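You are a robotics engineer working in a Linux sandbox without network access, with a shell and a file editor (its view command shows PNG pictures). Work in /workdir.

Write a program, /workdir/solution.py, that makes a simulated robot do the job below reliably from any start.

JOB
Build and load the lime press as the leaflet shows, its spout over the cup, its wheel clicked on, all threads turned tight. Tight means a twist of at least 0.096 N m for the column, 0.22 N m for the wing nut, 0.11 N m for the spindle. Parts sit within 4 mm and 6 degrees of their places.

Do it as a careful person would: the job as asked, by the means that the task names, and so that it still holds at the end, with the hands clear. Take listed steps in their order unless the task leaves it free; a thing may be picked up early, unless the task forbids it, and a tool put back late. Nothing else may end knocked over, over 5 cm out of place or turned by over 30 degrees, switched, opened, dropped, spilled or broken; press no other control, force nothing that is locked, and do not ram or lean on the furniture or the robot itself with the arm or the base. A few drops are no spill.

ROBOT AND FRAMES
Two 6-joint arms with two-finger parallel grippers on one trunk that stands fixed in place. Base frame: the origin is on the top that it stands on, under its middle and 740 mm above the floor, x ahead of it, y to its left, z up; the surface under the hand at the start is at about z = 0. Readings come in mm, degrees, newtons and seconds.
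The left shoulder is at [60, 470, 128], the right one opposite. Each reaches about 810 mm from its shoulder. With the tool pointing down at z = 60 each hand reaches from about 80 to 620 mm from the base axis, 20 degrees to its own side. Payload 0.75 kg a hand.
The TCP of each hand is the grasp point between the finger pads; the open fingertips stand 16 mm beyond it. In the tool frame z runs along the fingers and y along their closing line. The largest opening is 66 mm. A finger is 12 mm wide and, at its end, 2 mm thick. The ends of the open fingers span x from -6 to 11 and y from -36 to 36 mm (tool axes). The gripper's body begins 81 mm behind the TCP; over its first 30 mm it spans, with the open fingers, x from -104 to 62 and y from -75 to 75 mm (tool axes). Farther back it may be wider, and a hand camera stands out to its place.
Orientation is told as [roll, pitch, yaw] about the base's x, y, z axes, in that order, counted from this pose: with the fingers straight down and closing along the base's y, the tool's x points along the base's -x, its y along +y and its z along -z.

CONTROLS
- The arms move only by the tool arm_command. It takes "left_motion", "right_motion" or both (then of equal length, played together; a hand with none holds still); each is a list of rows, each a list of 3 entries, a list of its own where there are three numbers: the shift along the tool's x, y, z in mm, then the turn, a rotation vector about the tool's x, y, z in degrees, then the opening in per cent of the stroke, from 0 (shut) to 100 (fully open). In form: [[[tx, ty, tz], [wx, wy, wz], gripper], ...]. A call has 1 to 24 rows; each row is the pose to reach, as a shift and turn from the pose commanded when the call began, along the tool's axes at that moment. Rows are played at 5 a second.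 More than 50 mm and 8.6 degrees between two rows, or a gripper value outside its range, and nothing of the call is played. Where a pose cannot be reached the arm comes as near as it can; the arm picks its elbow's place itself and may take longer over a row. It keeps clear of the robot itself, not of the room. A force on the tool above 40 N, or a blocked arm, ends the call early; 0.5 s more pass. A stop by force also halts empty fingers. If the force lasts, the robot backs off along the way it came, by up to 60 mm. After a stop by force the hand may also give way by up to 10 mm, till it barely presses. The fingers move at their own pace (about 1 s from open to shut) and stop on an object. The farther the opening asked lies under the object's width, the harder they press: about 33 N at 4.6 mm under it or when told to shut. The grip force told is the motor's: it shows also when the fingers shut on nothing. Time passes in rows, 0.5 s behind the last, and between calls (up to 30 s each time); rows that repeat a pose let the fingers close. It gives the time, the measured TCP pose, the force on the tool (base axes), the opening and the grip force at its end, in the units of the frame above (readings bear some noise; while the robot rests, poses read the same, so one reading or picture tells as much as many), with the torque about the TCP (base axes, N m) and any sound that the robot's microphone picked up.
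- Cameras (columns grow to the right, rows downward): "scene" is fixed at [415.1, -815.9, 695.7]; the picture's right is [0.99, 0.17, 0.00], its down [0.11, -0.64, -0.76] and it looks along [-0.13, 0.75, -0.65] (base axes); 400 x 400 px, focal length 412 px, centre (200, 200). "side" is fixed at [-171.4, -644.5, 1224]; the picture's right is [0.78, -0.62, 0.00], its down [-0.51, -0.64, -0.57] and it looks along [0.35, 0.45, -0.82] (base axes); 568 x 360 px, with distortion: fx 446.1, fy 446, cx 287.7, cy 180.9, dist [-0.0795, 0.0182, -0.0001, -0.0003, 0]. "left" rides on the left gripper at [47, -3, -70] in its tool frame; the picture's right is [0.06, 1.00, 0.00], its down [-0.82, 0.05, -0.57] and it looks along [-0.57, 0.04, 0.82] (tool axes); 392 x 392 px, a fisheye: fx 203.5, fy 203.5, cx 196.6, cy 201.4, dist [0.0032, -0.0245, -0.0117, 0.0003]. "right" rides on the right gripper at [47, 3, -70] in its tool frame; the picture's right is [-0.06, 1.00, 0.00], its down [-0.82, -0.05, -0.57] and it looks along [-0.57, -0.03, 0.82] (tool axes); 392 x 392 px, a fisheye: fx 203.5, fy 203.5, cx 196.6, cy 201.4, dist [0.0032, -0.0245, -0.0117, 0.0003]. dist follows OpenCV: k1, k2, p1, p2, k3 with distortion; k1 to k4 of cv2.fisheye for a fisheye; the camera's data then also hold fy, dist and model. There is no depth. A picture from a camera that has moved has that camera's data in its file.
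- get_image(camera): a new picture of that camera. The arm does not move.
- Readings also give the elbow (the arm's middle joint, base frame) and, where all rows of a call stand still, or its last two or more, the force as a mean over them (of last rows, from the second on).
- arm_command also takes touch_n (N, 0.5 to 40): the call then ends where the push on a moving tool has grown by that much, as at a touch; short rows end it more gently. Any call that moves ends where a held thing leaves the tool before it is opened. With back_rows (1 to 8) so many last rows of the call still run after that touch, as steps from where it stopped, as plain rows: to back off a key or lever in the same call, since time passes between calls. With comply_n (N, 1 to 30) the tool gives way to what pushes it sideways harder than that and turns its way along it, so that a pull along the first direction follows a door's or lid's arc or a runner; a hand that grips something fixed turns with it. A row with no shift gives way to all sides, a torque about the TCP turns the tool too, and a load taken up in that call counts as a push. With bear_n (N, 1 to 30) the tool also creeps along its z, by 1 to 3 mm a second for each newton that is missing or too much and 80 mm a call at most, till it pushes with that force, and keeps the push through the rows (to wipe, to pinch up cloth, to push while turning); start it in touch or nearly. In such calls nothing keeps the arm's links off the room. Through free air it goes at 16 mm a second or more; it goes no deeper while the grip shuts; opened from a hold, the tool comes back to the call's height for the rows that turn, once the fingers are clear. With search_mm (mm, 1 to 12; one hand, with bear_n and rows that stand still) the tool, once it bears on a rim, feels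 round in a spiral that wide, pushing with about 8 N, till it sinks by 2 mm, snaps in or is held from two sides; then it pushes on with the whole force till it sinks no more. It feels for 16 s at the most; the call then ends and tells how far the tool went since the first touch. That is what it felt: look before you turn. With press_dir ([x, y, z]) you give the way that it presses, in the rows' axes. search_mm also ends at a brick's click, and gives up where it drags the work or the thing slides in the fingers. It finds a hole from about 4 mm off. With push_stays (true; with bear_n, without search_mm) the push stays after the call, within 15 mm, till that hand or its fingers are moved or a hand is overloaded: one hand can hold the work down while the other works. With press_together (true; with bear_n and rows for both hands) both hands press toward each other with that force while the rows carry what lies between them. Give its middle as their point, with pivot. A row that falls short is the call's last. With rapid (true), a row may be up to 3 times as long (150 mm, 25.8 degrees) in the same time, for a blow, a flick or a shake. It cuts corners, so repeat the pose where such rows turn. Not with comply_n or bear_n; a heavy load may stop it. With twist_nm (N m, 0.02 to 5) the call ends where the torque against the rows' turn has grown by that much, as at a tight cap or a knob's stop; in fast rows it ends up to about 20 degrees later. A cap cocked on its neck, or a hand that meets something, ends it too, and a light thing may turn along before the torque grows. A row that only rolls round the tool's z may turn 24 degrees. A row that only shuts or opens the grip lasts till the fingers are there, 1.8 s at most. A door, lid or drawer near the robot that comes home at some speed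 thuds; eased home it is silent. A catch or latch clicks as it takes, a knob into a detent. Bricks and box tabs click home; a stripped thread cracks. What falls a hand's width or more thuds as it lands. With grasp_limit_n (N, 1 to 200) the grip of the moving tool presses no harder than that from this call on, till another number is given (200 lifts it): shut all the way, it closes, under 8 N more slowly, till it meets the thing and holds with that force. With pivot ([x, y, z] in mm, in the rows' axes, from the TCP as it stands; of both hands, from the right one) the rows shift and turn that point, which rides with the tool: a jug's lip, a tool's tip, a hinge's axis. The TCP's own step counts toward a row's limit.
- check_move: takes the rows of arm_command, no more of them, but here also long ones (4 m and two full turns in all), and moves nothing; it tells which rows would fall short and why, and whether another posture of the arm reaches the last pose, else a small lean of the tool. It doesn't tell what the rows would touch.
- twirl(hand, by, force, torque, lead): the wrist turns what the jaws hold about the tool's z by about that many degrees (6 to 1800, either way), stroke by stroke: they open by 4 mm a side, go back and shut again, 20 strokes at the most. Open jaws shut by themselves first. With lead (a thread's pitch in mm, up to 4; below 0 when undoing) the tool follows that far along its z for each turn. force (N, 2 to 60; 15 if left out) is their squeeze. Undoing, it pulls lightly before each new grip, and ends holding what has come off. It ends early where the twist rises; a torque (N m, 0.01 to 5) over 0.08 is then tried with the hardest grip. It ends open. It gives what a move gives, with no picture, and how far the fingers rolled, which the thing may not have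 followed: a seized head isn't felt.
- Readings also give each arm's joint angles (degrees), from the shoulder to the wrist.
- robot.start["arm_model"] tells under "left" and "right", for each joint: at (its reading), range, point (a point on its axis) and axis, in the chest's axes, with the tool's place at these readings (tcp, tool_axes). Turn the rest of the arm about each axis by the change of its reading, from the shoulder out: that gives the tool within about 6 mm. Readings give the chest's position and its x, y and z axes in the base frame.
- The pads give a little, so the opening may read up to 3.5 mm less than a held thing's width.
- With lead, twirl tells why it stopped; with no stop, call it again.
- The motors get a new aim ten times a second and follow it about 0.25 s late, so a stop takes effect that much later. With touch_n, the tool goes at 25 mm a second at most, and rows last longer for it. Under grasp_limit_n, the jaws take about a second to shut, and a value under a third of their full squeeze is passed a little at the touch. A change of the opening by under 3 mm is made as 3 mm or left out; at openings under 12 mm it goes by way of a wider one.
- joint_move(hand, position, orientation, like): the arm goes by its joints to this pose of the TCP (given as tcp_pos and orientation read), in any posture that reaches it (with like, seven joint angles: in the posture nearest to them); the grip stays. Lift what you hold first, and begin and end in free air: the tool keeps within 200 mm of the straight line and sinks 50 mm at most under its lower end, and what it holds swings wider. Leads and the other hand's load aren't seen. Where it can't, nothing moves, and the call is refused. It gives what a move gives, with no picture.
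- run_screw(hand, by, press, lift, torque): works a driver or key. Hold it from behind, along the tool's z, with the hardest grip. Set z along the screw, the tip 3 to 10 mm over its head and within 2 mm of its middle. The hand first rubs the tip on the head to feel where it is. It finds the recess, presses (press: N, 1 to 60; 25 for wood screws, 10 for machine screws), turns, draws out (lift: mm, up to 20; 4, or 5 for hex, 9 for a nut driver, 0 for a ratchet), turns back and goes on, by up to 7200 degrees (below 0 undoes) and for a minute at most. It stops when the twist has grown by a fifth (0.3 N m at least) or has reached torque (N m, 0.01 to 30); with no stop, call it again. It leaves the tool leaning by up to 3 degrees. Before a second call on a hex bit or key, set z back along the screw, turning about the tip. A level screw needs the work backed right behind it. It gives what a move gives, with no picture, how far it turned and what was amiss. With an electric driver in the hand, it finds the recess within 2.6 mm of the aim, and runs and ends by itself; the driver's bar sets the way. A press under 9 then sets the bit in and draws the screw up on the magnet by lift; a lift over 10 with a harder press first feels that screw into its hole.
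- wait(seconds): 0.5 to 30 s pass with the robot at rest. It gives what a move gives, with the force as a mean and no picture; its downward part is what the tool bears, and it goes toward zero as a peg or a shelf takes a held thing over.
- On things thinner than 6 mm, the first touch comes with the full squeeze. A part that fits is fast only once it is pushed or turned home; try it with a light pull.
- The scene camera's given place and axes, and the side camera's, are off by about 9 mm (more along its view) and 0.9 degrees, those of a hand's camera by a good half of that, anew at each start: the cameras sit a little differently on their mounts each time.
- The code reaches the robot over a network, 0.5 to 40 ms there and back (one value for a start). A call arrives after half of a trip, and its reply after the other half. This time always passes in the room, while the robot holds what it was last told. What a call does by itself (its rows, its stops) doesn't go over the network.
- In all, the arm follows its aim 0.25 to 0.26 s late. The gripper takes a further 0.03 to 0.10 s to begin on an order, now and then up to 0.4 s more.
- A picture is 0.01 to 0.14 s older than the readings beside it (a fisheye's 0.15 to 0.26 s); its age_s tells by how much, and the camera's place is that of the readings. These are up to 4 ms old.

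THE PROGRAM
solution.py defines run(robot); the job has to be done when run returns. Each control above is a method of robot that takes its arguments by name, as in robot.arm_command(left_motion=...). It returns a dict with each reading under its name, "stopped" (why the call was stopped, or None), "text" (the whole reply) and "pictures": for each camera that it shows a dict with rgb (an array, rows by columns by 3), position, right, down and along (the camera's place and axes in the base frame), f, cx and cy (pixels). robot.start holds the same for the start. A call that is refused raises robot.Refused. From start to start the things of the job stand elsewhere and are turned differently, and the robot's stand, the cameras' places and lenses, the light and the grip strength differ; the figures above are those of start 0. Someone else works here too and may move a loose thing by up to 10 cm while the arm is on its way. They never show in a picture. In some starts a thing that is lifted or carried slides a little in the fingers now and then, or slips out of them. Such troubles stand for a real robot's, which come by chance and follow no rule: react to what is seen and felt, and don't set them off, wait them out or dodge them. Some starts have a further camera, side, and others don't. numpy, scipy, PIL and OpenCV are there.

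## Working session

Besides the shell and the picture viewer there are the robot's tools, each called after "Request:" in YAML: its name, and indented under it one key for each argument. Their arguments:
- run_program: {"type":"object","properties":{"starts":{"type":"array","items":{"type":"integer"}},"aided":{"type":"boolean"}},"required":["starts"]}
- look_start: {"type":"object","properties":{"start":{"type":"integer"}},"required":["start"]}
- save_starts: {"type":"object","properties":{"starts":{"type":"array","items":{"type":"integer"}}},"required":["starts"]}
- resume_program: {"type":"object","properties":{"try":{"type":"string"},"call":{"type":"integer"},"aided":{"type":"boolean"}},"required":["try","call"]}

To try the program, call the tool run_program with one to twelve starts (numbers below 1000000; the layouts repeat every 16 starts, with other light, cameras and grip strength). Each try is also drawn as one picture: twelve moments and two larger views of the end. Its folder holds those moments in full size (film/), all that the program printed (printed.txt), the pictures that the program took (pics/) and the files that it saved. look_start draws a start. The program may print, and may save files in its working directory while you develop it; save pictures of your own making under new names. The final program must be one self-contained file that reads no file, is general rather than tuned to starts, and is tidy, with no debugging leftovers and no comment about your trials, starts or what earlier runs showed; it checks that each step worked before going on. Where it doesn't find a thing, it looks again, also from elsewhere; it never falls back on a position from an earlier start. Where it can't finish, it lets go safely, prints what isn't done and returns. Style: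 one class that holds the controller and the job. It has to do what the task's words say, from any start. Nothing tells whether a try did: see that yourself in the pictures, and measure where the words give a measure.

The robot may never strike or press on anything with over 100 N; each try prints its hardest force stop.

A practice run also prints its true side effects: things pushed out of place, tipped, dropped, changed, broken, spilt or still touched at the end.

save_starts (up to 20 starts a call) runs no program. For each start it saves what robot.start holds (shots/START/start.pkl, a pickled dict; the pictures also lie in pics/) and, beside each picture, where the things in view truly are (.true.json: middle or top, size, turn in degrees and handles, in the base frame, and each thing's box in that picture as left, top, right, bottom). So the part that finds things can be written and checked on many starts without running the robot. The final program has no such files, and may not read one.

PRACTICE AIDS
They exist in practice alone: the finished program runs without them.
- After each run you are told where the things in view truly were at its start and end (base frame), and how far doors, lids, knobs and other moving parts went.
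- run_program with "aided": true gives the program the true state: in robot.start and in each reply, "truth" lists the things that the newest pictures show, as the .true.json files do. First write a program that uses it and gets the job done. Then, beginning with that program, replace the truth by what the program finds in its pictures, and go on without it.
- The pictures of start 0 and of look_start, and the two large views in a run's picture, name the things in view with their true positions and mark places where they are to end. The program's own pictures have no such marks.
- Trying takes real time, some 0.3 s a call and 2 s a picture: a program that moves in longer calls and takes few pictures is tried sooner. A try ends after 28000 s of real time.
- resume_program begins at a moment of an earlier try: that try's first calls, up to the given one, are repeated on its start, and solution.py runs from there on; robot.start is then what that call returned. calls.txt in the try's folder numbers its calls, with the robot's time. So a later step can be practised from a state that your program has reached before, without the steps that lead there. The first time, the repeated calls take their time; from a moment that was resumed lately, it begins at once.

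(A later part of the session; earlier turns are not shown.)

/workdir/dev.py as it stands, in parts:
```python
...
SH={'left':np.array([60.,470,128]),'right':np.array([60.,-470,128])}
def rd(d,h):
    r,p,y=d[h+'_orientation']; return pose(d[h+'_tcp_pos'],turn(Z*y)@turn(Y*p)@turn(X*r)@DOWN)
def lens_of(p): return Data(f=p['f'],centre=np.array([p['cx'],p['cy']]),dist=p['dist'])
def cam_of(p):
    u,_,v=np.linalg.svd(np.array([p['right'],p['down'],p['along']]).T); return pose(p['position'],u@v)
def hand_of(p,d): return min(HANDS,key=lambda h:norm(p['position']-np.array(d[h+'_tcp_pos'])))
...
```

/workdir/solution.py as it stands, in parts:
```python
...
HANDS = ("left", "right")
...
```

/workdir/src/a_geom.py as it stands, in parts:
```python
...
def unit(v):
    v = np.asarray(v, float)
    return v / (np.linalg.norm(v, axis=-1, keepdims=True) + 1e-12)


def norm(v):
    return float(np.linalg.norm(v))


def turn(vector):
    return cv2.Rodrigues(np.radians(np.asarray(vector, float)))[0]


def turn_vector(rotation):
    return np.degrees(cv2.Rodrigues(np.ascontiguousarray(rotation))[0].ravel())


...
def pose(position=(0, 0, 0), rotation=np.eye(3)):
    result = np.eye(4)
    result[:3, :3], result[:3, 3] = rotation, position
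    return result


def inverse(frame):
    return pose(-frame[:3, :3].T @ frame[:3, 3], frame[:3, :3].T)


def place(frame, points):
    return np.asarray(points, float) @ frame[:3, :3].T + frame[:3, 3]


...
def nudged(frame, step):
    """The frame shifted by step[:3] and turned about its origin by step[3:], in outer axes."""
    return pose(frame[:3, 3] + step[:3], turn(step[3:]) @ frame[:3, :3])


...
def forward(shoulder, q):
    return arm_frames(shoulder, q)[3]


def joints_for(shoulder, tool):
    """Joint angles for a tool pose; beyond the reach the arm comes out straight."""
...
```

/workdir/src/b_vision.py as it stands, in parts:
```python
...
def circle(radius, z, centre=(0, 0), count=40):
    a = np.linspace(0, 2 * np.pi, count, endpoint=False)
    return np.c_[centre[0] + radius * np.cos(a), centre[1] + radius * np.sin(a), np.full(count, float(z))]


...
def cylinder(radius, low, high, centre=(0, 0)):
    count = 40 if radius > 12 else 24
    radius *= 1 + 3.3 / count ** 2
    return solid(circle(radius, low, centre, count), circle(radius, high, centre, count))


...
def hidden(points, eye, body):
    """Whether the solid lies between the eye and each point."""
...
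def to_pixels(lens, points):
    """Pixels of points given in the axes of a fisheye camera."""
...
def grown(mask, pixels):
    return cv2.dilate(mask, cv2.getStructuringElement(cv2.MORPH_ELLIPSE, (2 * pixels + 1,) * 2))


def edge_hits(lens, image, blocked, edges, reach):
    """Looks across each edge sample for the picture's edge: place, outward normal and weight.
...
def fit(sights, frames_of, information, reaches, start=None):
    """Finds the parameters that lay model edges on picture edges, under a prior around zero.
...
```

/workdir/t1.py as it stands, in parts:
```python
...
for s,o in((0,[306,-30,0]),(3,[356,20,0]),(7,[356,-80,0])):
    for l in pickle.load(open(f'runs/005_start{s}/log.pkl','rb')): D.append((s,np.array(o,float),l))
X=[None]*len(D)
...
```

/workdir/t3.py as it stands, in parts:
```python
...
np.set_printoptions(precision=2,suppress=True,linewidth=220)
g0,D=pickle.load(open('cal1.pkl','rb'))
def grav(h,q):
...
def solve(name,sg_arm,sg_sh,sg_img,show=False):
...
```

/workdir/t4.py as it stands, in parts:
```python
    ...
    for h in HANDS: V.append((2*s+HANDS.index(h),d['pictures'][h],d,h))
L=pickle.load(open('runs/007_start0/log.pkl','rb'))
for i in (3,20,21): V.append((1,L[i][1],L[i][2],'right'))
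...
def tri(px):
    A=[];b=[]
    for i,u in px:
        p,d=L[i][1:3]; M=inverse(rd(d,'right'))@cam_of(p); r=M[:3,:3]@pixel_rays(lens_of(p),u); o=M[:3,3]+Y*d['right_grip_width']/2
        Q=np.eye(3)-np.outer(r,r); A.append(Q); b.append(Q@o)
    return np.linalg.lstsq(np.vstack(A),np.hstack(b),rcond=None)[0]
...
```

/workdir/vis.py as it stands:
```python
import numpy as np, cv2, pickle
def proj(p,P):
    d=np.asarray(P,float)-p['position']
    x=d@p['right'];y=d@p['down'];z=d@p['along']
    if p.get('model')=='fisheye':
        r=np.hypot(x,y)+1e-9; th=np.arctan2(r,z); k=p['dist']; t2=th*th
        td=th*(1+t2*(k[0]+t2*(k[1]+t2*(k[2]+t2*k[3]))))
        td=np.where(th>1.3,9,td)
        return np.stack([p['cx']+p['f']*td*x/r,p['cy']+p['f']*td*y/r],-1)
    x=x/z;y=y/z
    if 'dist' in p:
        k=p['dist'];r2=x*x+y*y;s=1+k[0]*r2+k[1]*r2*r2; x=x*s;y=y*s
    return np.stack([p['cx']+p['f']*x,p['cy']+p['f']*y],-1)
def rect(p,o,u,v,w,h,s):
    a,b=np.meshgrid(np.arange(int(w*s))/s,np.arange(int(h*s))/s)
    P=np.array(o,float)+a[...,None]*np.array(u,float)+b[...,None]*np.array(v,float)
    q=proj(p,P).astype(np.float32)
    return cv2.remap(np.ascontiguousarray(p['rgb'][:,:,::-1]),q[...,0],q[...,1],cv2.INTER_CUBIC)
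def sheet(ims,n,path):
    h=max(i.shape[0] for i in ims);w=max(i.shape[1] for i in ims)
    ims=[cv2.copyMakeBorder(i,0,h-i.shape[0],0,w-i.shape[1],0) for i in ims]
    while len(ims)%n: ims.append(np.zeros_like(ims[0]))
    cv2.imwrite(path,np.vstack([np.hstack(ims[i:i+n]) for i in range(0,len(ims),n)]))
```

View /workdir/v/a.png

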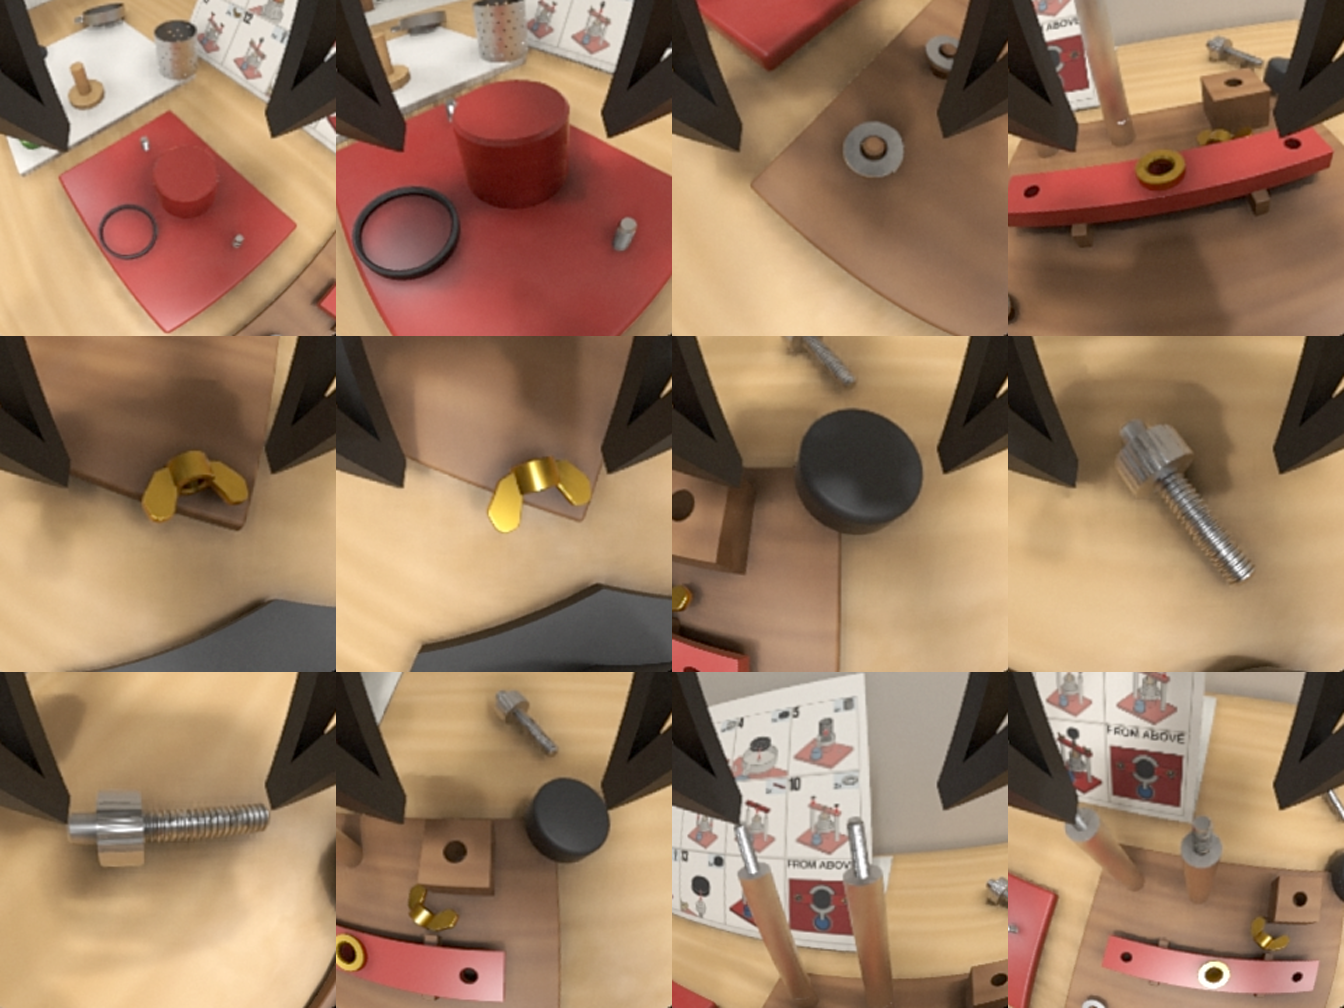

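```bash
cd /workdir; cat >> src/b_vision.py <<'E'


def colour_image(rgb):
    return 6 * np.log(cv2.GaussianBlur(rgb.astype(np.float32), (0, 0), 0.7) + 40)


def red_image(rgb):
    r, g, b = cv2.split(cv2.GaussianBlur(rgb.astype(np.float32), (0, 0), 0.7))
    return 9 * np.clip((r - 2 * g + b) / (r + 80), 0, 0.4)


def dark_image(rgb):
    return -colour_image(rgb.max(2))


FINGER_OUTLINE = np.array([[21.4, 25.6, -44], [9.25, 0.08, 16], [-0.6, 0, 16], [-23.3, 6, -48]])


def finger_edges(width):
    pieces = []
    for side in (-1, 1):
        corners = (FINGER_OUTLINE + Y * width / 2) * [1, side, 1]
        inside = np.array([4, side * (width / 2 + 3), -8])
        for first, low, high, count in ((0, 0.25, 0.95, 12), (1, 0.15, 0.85, 4), (2, 0.04, 0.7, 12)):
            along = corners[first + 1] - corners[first]
            points = corners[first] + np.linspace(low, high, count)[:, None] * along
            pieces.append(np.stack([points, points + 0.3 * unit(along), points + 0.3 * unit(inside - points)], 1))
    return np.vstack(pieces)


def gripper_mask(lens, mount, width, size):
    """Where the gripper itself, or the rim of the lens, fills a hand camera's picture."""
    mask = np.ones(size, np.uint8)
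    cv2.circle(mask, tuple(np.round(lens.centre).astype(int).tolist()), int(1.1 * lens.f), 0, -1)
    mask[int(lens.centre[1] + 0.58 * lens.f):] = 1
    mask[:2] = mask[:, :2] = mask[:, -2:] = 1
    for side in (-1, 1):
        corners = (FINGER_OUTLINE + Y * width / 2) * [1, side, 1]
        rim = np.vstack([np.linspace(a, b, 8) for a, b in zip(corners, corners[1:])])
        rim = to_pixels(lens, place(inverse(mount), rim))
        far = lens.centre[0] + side * size[1]
        rim = np.vstack([[[far, rim[0, 1] - 22], rim[0] + [side * 12, -9]], rim, [[far, size[0] * 2]]])
        cv2.fillPoly(mask, [np.round(rim).astype(np.int32)], 1)
    return mask
E
cat > t6.py <<'E'
from dev import *
import scipy.sparse as sp
def base_edges(G,eye):
    top,low,bev,rx,ri,ro,rh,hx,hy=G[:9]
    def rect(d,z): return [[sx*(hx-d),sy*(hy-d),z] for sx in(-1,1) for sy in(-1,1)]
    return top,low,bev,rx,ri,ro,rh,hx,hy
# samples are kept as (kind, parameters) so that geometry can be varied
def pts(G,K):
    top,low,bev,rx,ri,ro,rh,hx,hy=G[:9]; out=np.zeros((len(K),3))
    k,a,b=K.T
    # plate sides: k=0..3 side, a along, b level (0 top bevel,1 top side,2 bottom side)
    for s in range(4):
        m=k==s; d=np.where(b[m]==0,bev,0); z=np.choose(b[m].astype(int),[top,top-bev,low])
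        sg=1 if s%2 else -1
        out[m]=np.c_[sg*(hx-d),a[m],z] if s<2 else np.c_[a[m],sg*(hy-d),z]
    for s,r in((4,ri),(5,ro)):
        m=k==s; out[m]=np.c_[rx+r*np.cos(a[m]),r*np.sin(a[m]),top+rh*b[m]]
    return out
def make(G,eye):
    K=[];T=[];I=[]
    for s in range(4):
        sg=1 if s%2 else -1; n=(X if s<2 else Y)*sg; t=Y if s<2 else X
        c=[pts(G,np.array([[s,0,b]]))[0] for b in range(3)]
        b=np.argmax([np.arctan2((p-eye)@n,eye[2]-p[2]) for p in c])
        for a in np.arange(-92,93,4.) if s<2 else np.arange(-70,71,4.): K.append([s,a,b]);T.append(t);I.append(-n if b<2 else Z-n)
    for a in np.linspace(0,2*np.pi,40,endpoint=False):
        u=np.array([np.cos(a),np.sin(a),0]); f=u@(eye-[G[3],0,0])-25; 
        if abs(f)<.25*norm((eye-[G[3],0,0])[:2]): continue
        K.append([4,a,f>0]);T.append(np.cross(Z,u));I.append(-u)
        K.append([5,a,f<0]);T.append(np.cross(Z,u));I.append(u)
    K=np.array(K,float); P=pts(G,K); E=np.stack([P,P+.3*np.array(T),P+.3*np.array(I)],1)
    ok=~hidden(P,eye,PED); return K[ok],E[ok]
PED=cylinder(32,20,62,(28,0))
G=np.array([21,11,1.5,-45,23.8,26.5,6,77.5,100, 0,0])
SIG=np.r_[1.2,.7,.7,2,2,2,4,4,4,.5,.5,.5]
sets=[]
for s in (0,3,7):
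    L=pickle.load(open(f'runs/005_start{s}/log.pkl','rb')); tr=[t for t in __import__('json').load(open(glob.glob(f'shots/{s}/pics/*scene.true.json')[0]))['things'] if 'base' in t['name']][0]
    V=[]
    for tag,p,d,_ in L:
        h=hand_of(p,d); T=rd(d,h); M=inverse(T)@cam_of(p); le=lens_of(p)
        V.append(Data(h=HANDS.index(h),q=joints_for(SH[h],T),M=M,lens=le,rgb=p['rgb'],red=red_image(p['rgb']),dark=dark_image(p['rgb']),w=d[h+'_grip_width'],bl=grown(gripper_mask(le,M,d[h+'_grip_width'],(392,392)),12),n=np.zeros(6)))
    sets.append(Data(V=V,c=np.array(tr['centre'][:2]+[0]),x=np.zeros(27),P=np.diag(np.r_[SIG,SIG,.5,.5,.3]**2)))
def frame(S,v,x,n):
    o=x[12*v.h:12*v.h+12]; return inverse(forward(SH[HANDS[v.h]],v.q+o[:6]+n)@nudged(v.M,o[6:]))@pose(S.c+[x[24],x[25],0],turn(Z*x[26]))
for S in sets:
    P=S.P.copy(); t0=time.time()
    for v in S.V:
        inf=np.zeros((33,33)); inf[:27,:27]=np.linalg.inv(P); inf[27:,27:]=np.eye(6)/.15**2
        r=fit([Data(lens=v.lens,image=v.red,blocked=v.bl,edges=lambda e:make(G,e)[1])],lambda d:[frame(S,v,S.x+d[:27],d[27:])],inf,(22,14,8,5,3,2.5))
        S.x=S.x+r.x[:27]; P=np.linalg.inv(r.information)[:27,:27]; v.n=r.x[27:]; v.F=frame(S,v,S.x,v.n); v.sup=r.support
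    print(S.x,np.array([v.sup for v in S.V]),time.time()-t0)
    for v in S.V: v.n[:]=0
# batch
for it in range(4):
    rows=[];rhs=[];N=len(G)+3*27; 
    for si,S in enumerate(sets):
        c0=len(G)+27*si
        for vi,v in enumerate(S.V):
            F=v.F if it==0 else frame(S,v,S.x,v.n); K,E=make(G,inverse(F)[:3,3]); f,nr,w,_=edge_hits(v.lens,v.red,v.bl,place(F,E),2.5)
            res=lambda G,x,n:((to_pixels(v.lens,place(frame(S,v,x,n),pts(G,K)))-f)*nr).sum(1)
            rF=((to_pixels(v.lens,place(F,pts(G,K)))-f)*nr).sum(1); w=np.sqrt(w/(1+(rF/.5)**2)**1.5)/.9
            r0=res(G,S.x,v.n); J=np.zeros((len(r0)+6,N))
            for i,e in enumerate(np.eye(len(G))): J[:-6,i]=(res(G+e*.01,S.x,v.n)-r0)*100*w
            for i,e in enumerate(np.eye(27)): J[:-6,c0+i]=(res(G,S.x+e*.01,v.n)-r0)*100*w
            Jn=np.vstack([np.array([(res(G,S.x,v.n+e*.01)-r0)*100*w for e in np.eye(6)]).T,np.eye(6)/.15]); r=np.r_[r0*w,v.n/.15]
            v.back=(np.linalg.pinv(Jn),J,r); Q=np.linalg.qr(Jn)[0]; rows.append(J-Q@(Q.T@J)); rhs.append(r-Q@(Q.T@r)); v.rms=np.sqrt((rF**2*w**2).sum()/(w**2).sum())
        J=np.zeros((27,N)); sd=np.sqrt(np.diag(S.P)); J[:,c0:c0+27]=np.diag(1/sd); rows.append(J); rhs.append(S.x/sd)
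    J=np.zeros((len(G),N)); pr=np.array([.3,.3,1,.3,.3,.3,.3,30,30,1,1]); J[:,:len(G)]=np.diag(pr); rows.append(J); rhs.append(np.zeros(len(G)))
    A=np.vstack(rows); d=-np.linalg.solve(A.T@A,A.T@np.hstack(rhs)); C=np.sqrt(np.diag(np.linalg.inv(A.T@A)))
    G=G+d[:len(G)]
    for si,S in enumerate(sets):
        S.x=S.x+d[len(G)+27*si:][:27]
        for v in S.V: v.n=v.n-v.back[0]@(v.back[2]+v.back[1]@d)
    print(G,np.mean([v.rms for S in sets for v in S.V]))
print(C[:len(G)+27])
for S in sets:
    for h in (0,1):
        vs=[v for v in S.V if v.h==h][:6]
        r=fit([Data(lens=v.lens,image=v.dark,blocked=np.zeros((392,392),np.uint8),edges=lambda e,v=v:finger_edges(v.w)) for v in vs],lambda x:[inverse(nudged(v.M,x)) for v in vs],np.diag(1/SIG[6:]**2),(30,20,12,6,3,2))
        print('offs',S.x[12*h:12*h+6],'mount',S.x[12*h+6:12*h+12],'fing',r.x,round(r.support,2),'nuis',np.std([v.n for v in S.V if v.h==h],0))
        a=nudged(vs[0].M,S.x[12*h+6:12*h+12])@inverse(nudged(vs[0].M,r.x)); print('   finger tcp in hand-eye tool frame',a[:3,3],turn_vector(a[:3,:3]))
pickle.dump((G,sets),open('cal1.pkl','wb'))
E
python3 t6.py
```

```text
[ -0.55  -0.13   0.12   1.44  -0.47   2.05   5.67   1.68 -13.79  -0.68   0.32   0.09  -0.39  -0.39  -0.04   3.05  -1.64   3.08  -0.05   0.94  -1.74  -0.21  -0.95   0.17   1.04   0.54   0.14] [0.71 0.72 0.78 0.84 0.52 0.79 0.68 0.77 0.77 0.81 0.86 0.61 0.75 0.86 0.99 0.88 0.74 0.79 0.84 0.8  0.74 0.8  0.67 0.73 0.84 0.77 0.66 0.74 0.76 0.7  0.65 0.88] 1.4722986221313477
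[ 2.05 -0.46 -0.09 -3.43  2.46  0.14 -0.94  4.23 -1.49 -0.66 -0.14 -0.03 -0.45 -0.12 -0.05  1.08  1.04 -0.94  1.37 -5.31 -5.71  0.55  0.09  0.03 -0.23  0.06  0.18] [0.48 0.71 0.7  0.76 0.73 0.64 0.91 0.65 0.8  0.69 0.7  0.62 0.59 0.76 0.82 0.84 0.68 0.66 0.73 0.65 0.57 1.   0.72 0.66 0.72 0.86 0.64 0.69 0.65 0.83 0.7  0.57] 1.424926996231079
[  0.84  -0.47  -0.08  -0.77   2.02  -2.09  -0.74   5.61   0.31   0.02  -0.76  -0.19   0.7   -0.53  -0.15  -1.91   0.06  -1.17   4.93  -4.52 -12.06   0.18  -0.53  -0.01   0.23   0.05   0.26] [0.76 0.99 0.72 0.55 0.75 0.67 0.95 0.76 0.64 0.86 0.68 0.62 0.77 0.69 0.65 0.78 0.69 0.75 0.68 0.65 0.75 0.66 0.58 0.75 0.78 0.79 0.78 0.97 0.74 0.7  0.75 0.69] 1.4139420986175537
[ 20.06  10.25   4.09 -45.33  23.69  26.73   4.32  77.44 100.02   0.     0.  ] 0.1807817671609371
[ 20.51  10.34   5.01 -45.48  23.65  26.9    3.44  77.4  100.04   0.     0.  ] 0.16446322575545444
[ 20.95  10.57   5.41 -45.55  23.64  26.99   3.    77.37 100.04   0.     0.  ] 0.16061306548097745
[ 21.23  10.74   5.57 -45.58  23.65  27.02   2.81  77.34 100.04   0.     0.  ] 0.15894850163328056
[1.04 0.99 0.34 0.12 0.14 0.14 0.47 0.03 0.03 1.   1.   0.11 0.23 0.23 0.13 0.17 0.51 0.67 0.78 1.15 0.13 0.13 0.48 0.14 0.25 0.29 0.15 0.23 0.51 0.9  0.83 1.07 0.14 0.15 0.48 0.47 0.45 0.13]
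offs [-0.39 -0.03  0.26  1.2  -0.59  2.12] mount [  5.33   2.41 -11.43  -0.52   0.26   0.1 ] fing [  5.87   1.88 -10.01  -0.38   0.31  -0.36] 0.73 nuis [0.05 0.05 0.04 0.05 0.05 0.03]
   finger tcp in hand-eye tool frame [-0.6   0.3  -1.45] [-0.14 -0.04  0.46]
offs [-0.42 -0.44  0.35  3.16 -1.94  3.01] mount [-1.95  0.7   0.57 -0.19 -0.74  0.18] fing [-4.42  0.38  4.54 -0.15 -0.15  0.47] 0.84 nuis [0.09 0.08 0.07 0.1  0.06 0.06]
   finger tcp in hand-eye tool frame [ 1.77  0.58 -4.41] [-0.04 -0.59 -0.29]
offs [ 2.23 -0.3  -0.1  -3.61  2.48  0.31] mount [-1.44  4.62  1.28 -0.5  -0.17 -0.04] fing [-1.12  4.18  1.51 -0.65 -0.02  0.26] 0.75 nuis [0.05 0.04 0.06 0.05 0.06 0.02]
   finger tcp in hand-eye tool frame [-0.51  0.5  -0.36] [ 0.16 -0.15 -0.3 ]
offs [-0.41  0.24 -0.17  1.14  1.06 -0.92] mount [ 0.99 -6.68 -3.49  0.4   0.02  0.03] fing [ 1.29 -5.84  1.23  0.41  0.05  0.05] 0.68 nuis [0.05 0.05 0.09 0.05 0.09 0.02]
   finger tcp in hand-eye tool frame [-0.35 -0.81 -4.75] [-0.01 -0.03 -0.02]
offs [ 1.01 -0.22 -0.02 -1.06  1.89 -1.91] mount [-1.37  5.87  2.4   0.06 -0.81 -0.19] fing [-0.55  5.34  4.3   0.01 -0.3  -0.19] 0.56 nuis [0.06 0.04 0.03 0.05 0.03 0.04]
   finger tcp in hand-eye tool frame [-1.4   0.48 -2.31] [ 0.04 -0.51  0.  ]
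offs [ 0.63 -0.43  0.06 -1.79 -0.08 -1.23] mount [  3.5   -5.89 -10.03  -0.    -0.42   0.  ] fing [ 5.05 -6.22 -9.05  0.13 -0.21  0.05] 0.76 nuis [0.07 0.04 0.03 0.07 0.04 0.04]
   finger tcp in hand-eye tool frame [-1.84  0.56 -1.18] [-0.13 -0.21 -0.05]
```

```bash
cd /workdir; cat > truthlib.py <<'E'
import json,glob
def truth(s):
    T={}
    for f in glob.glob(f'/workdir/shots/{s%16}/pics/*.true.json'):
        for t in json.load(open(f))['things']: T[(t['name'],tuple(t['centre']))]=t
    return sorted(T.values(),key=lambda t:t['name'])
E
python3 -c "
from truthlib import *
for s in range(16):
    o=[]
    for t in truth(s):
        n=t['name'].split()[-1]; c=[int(v) for v in t['centre']]
        o.append(f\"{n[:4]} {c[0]},{c[1]},{c[2]}\"+(f\"/t{t['tilt']}\" if t['tilt'] else '')+(f\"/y{int(t['yaw'])}\" if n in('pan','nut','spindle','crossbar') else ''))
    print(s,' | '.join(o))
"
```

```text
0 disc 278,328,14 | cup 201,385,18 | colu 418,-201,94 | colu 418,-260,94 | pan 424,347,21/t16/y-123 | slic 122,271,6 | slic 226,148,16 | cros 349,-286,31/y-89 | base 306,-30,30 | spin 544,-387,12/t81/y-58 | bask 445,132,41 | wash 282,-199,22 | wash 222,-200,22 | nut 387,-327,18/t90/y55 | nut 192,-387,18/t90/y-53 | plun 313,165,38
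1 disc 394,328,14 | cup 185,343,18 | colu 471,-200,94 | colu 471,-260,94 | pan 503,354,19/t11/y-152 | slic 254,371,6 | slic 276,148,16 | cros 401,-285,31/y-90 | base 356,-30,30 | spin 457,-131,12/t81/y102 | bask 493,156,41 | wash 336,-197,22 | wash 276,-197,22 | nut 515,-272,9/t90/y1 | nut 232,-394,11/t73/y102 | plun 363,165,38
2 disc 292,307,14 | cup 221,305,28 | colu 421,-211,94 | colu 417,-271,94 | pan 436,290,24/y146 | slic 127,263,6 | slic 226,148,16 | cros 346,-291,31/y-94 | base 306,-30,30 | spin 453,-307,15/t94/y51 | bask 415,165,41 | wash 287,-199,22 | wash 227,-195,22 | nut 282,-267,20/y-94 | nut 203,-371,18/t90/y-89 | plun 313,165,38
3 disc 363,336,14 | cup 198,298,18 | colu 471,-150,94 | colu 471,-210,94 | pan 505,312,24/y-29 | slic 242,483,6 | slic 290,188,16 | cros 401,-235,31/y-90 | base 356,20,30 | spin 492,-356,19/t69/y-125 | bask 470,197,41 | wash 336,-147,22 | wash 276,-147,22 | nut 336,-215,20/y-90 | nut 276,-215,20/y-90 | plun 377,204,38
4 disc 346,397,14 | cup 193,352,18 | colu 468,-99,94 | colu 465,-159,94 | pan 499,379,24/t1/y-110 | slic 276,323,16 | slic 276,248,16 | cros 394,-181,31/y-93 | base 355,70,30 | spin 543,-168,12/t81/y80 | bask 487,239,41 | wash 333,-90,22 | wash 273,-87,22 | nut 424,-58,9/t85/y23 | nut 200,-265,8/t90/y-157 | plun 363,265,38
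5 disc 357,340,14 | cup 219,339,18 | colu 471,-150,94 | colu 471,-210,94 | pan 483,345,24/y178 | slic 270,463,6 | slic 277,195,16 | cros 401,-235,31/y-90 | base 355,20,30 | spin 402,-416,12/t81/y124 | bask 481,173,41 | wash 336,-147,22 | wash 276,-147,22 | nut 440,-308,18/t91/y-87 | nut 276,-215,20/y-90 | plun 365,207,38
6 disc 346,380,14 | cup 212,359,18 | colu 471,-150,94 | colu 471,-210,94 | pan 502,357,23/t15/y-25 | slic 235,466,6 | slic 281,188,16 | cros 401,-235,31/y-90 | base 356,20,30 | spin 484,-98,12/t81/y56 | bask 482,196,41 | wash 336,-147,22 | wash 276,-147,22 | nut 448,-353,18/t90/y77 | nut 276,-215,20/y-90 | plun 367,207,38
7 disc 346,247,14 | cup 233,335,18 | colu 463,-271,94 | colu 468,-331,94 | pan 512,223,22/t15/y-135 | slic 193,197,6 | slic 276,98,16 | cros 400,-361,31/y-86 | base 356,-80,30 | spin 519,-378,19/t69/y-21 | bask 477,98,41 | wash 328,-278,22 | wash 269,-282,22 | nut 333,-345,20/y-86 | nut 272,-453,18/t90/y3 | plun 363,115,38
8 disc 336,366,14 | cup 266,416,18 | colu 485,-170,94 | colu 481,-229,94 | pan 521,360,18/t14/y106 | slic 160,298,6 | slic 269,194,16 | cros 409,-250,31/y-94 | base 356,20,30 | spin 411,-376,19/t69/y-30 | bask 478,226,41 | wash 350,-157,22 | wash 290,-153,22 | nut 346,-225,20/y-94 | nut 286,-221,20/y-94 | plun 356,212,38
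9 disc 333,342,14 | cup 204,346,28 | colu 418,-220,94 | colu 418,-280,94 | pan 459,328,21/t12/y-133 | slic 135,268,6 | slic 223,151,16 | cros 348,-305,31/y-90 | base 306,-30,30 | spin 423,-313,22/t81/y98 | bask 424,204,41 | wash 283,-217,22 | wash 223,-216,22 | nut 283,-285,20/y-90 | nut 168,-410,10/y86 | plun 311,166,38
10 disc 319,298,13/t21 | cup 195,195,18 | colu 471,-250,94 | colu 471,-310,94 | pan 506,227,24/t16/y-72 | slic 164,314,6 | slic 276,98,16 | cros 401,-335,31/y-90 | base 356,-80,30 | spin 420,-462,19/t69/y-31 | bask 474,89,41 | wash 336,-247,22 | wash 276,-247,22 | nut 336,-315,20/y-90 | nut 214,-450,8/t90/y88 | plun 363,115,38
11 disc 354,370,14 | cup 262,419,18 | colu 474,-166,94 | colu 475,-226,94 | pan 496,355,24/y-46 | slic 193,381,6 | slic 276,198,16 | cros 406,-253,31/y-89 | base 356,20,30 | spin 517,-293,15/t93/y-104 | bask 470,215,41 | wash 339,-166,22 | wash 279,-167,22 | nut 393,-368,18/t90/y-5 | nut 230,-301,8/t96/y-20 | plun 363,215,38
12 disc 292,334,14 | cup 178,389,18 | colu 421,-200,94 | colu 421,-260,94 | pan 436,301,24/y24 | slic 115,243,6 | slic 226,148,16 | cros 351,-285,31/y-90 | base 306,-30,30 | spin 460,-383,16/t93/y72 | bask 428,186,41 | wash 286,-197,22 | wash 226,-197,22 | nut 325,-418,8/t95/y-62 | nut 173,-399,8/t96/y-157 | plun 313,165,38
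13 disc 355,367,14 | cup 172,323,18 | colu 471,-150,94 | colu 471,-210,94 | pan 469,292,24/y-86 | slic 249,366,16 | slic 272,189,16 | cros 401,-235,31/y-90 | base 356,20,30 | spin 421,-89,12/t82/y89 | bask 452,204,41 | wash 336,-147,22 | wash 276,-147,22 | nut 336,-215,20/y-90 | nut 198,-313,8/t90/y52 | plun 359,208,38
14 disc 368,299,13/t21 | cup 267,311,23/t21 | colu 465,-251,94 | colu 469,-311,94 | pan 496,308,18/t12/y164 | slic 276,173,16 | slic 276,98,16 | cros 401,-340,31/y-86 | base 356,-80,30 | spin 475,-357,22/t80/y7 | bask 463,201,41 | wash 330,-257,22 | wash 270,-261,22 | nut 335,-325,20/y-86 | nut 275,-329,20/y-86 | plun 363,115,38
15 disc 346,347,14 | cup 254,393,28 | colu 473,-161,94 | colu 471,-221,94 | pan 514,350,22/t14/y-26 | slic 168,306,6 | slic 276,198,16 | cros 400,-244,31/y-91 | base 356,20,30 | spin 471,-265,22/t81/y-29 | bask 452,230,41 | wash 338,-154,22 | wash 278,-153,22 | nut 456,-370,9/t85/y154 | nut 276,-221,20/y-91 | plun 363,215,38
```

```bash
cd /workdir; cat > t5.py <<'E'
from dev import *
from vis import rect
L=pickle.load(open('runs/007_start0/log.pkl','rb'))
ims=[]
for i in (18,19,23):
    p,d=L[i][1:3]; T=rd(d,'right'); print(i,T[:3,3],p['position'],T[:3,:3].T@(p['position']-T[:3,3]))
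    u=T[:3,0] if i==18 else T[:3,1]
    a=rect(p,T[:3,3]-u*130-T[:3,2]*190,u,T[:3,2],260,220,1.6); a=(255*(a/255.)**.55).astype(np.uint8)
    for k in range(-120,121,40): cv2.putText(a,str(k),(int((k+130)*1.6)-8,345),0,.35,(0,255,255)); cv2.line(a,(int((k+130)*1.6),325),(int((k+130)*1.6),333),(0,255,255))
    for k in range(-160,21,40): cv2.putText(a,str(k),(8,int((k+190)*1.6)+3),0,.35,(0,255,255)); cv2.line(a,(0,int((k+190)*1.6)),(6,int((k+190)*1.6)),(0,255,255))
    ims.append(a)
sheet(ims,3,'v/a.png')
E
python3 t5.py
```

```text
18 [329.2 -99.1 165.9] [284.5 109.7 209.8] [ 44.85 208.72 -44.11]
19 [329.6 -98.  172.4] [284.7 108.9 210.2] [-207.04   44.67  -37.28]
23 [330.2 -98.6 173. ] [284.8 108.5 210.5] [-207.27   44.32  -37.86]
```

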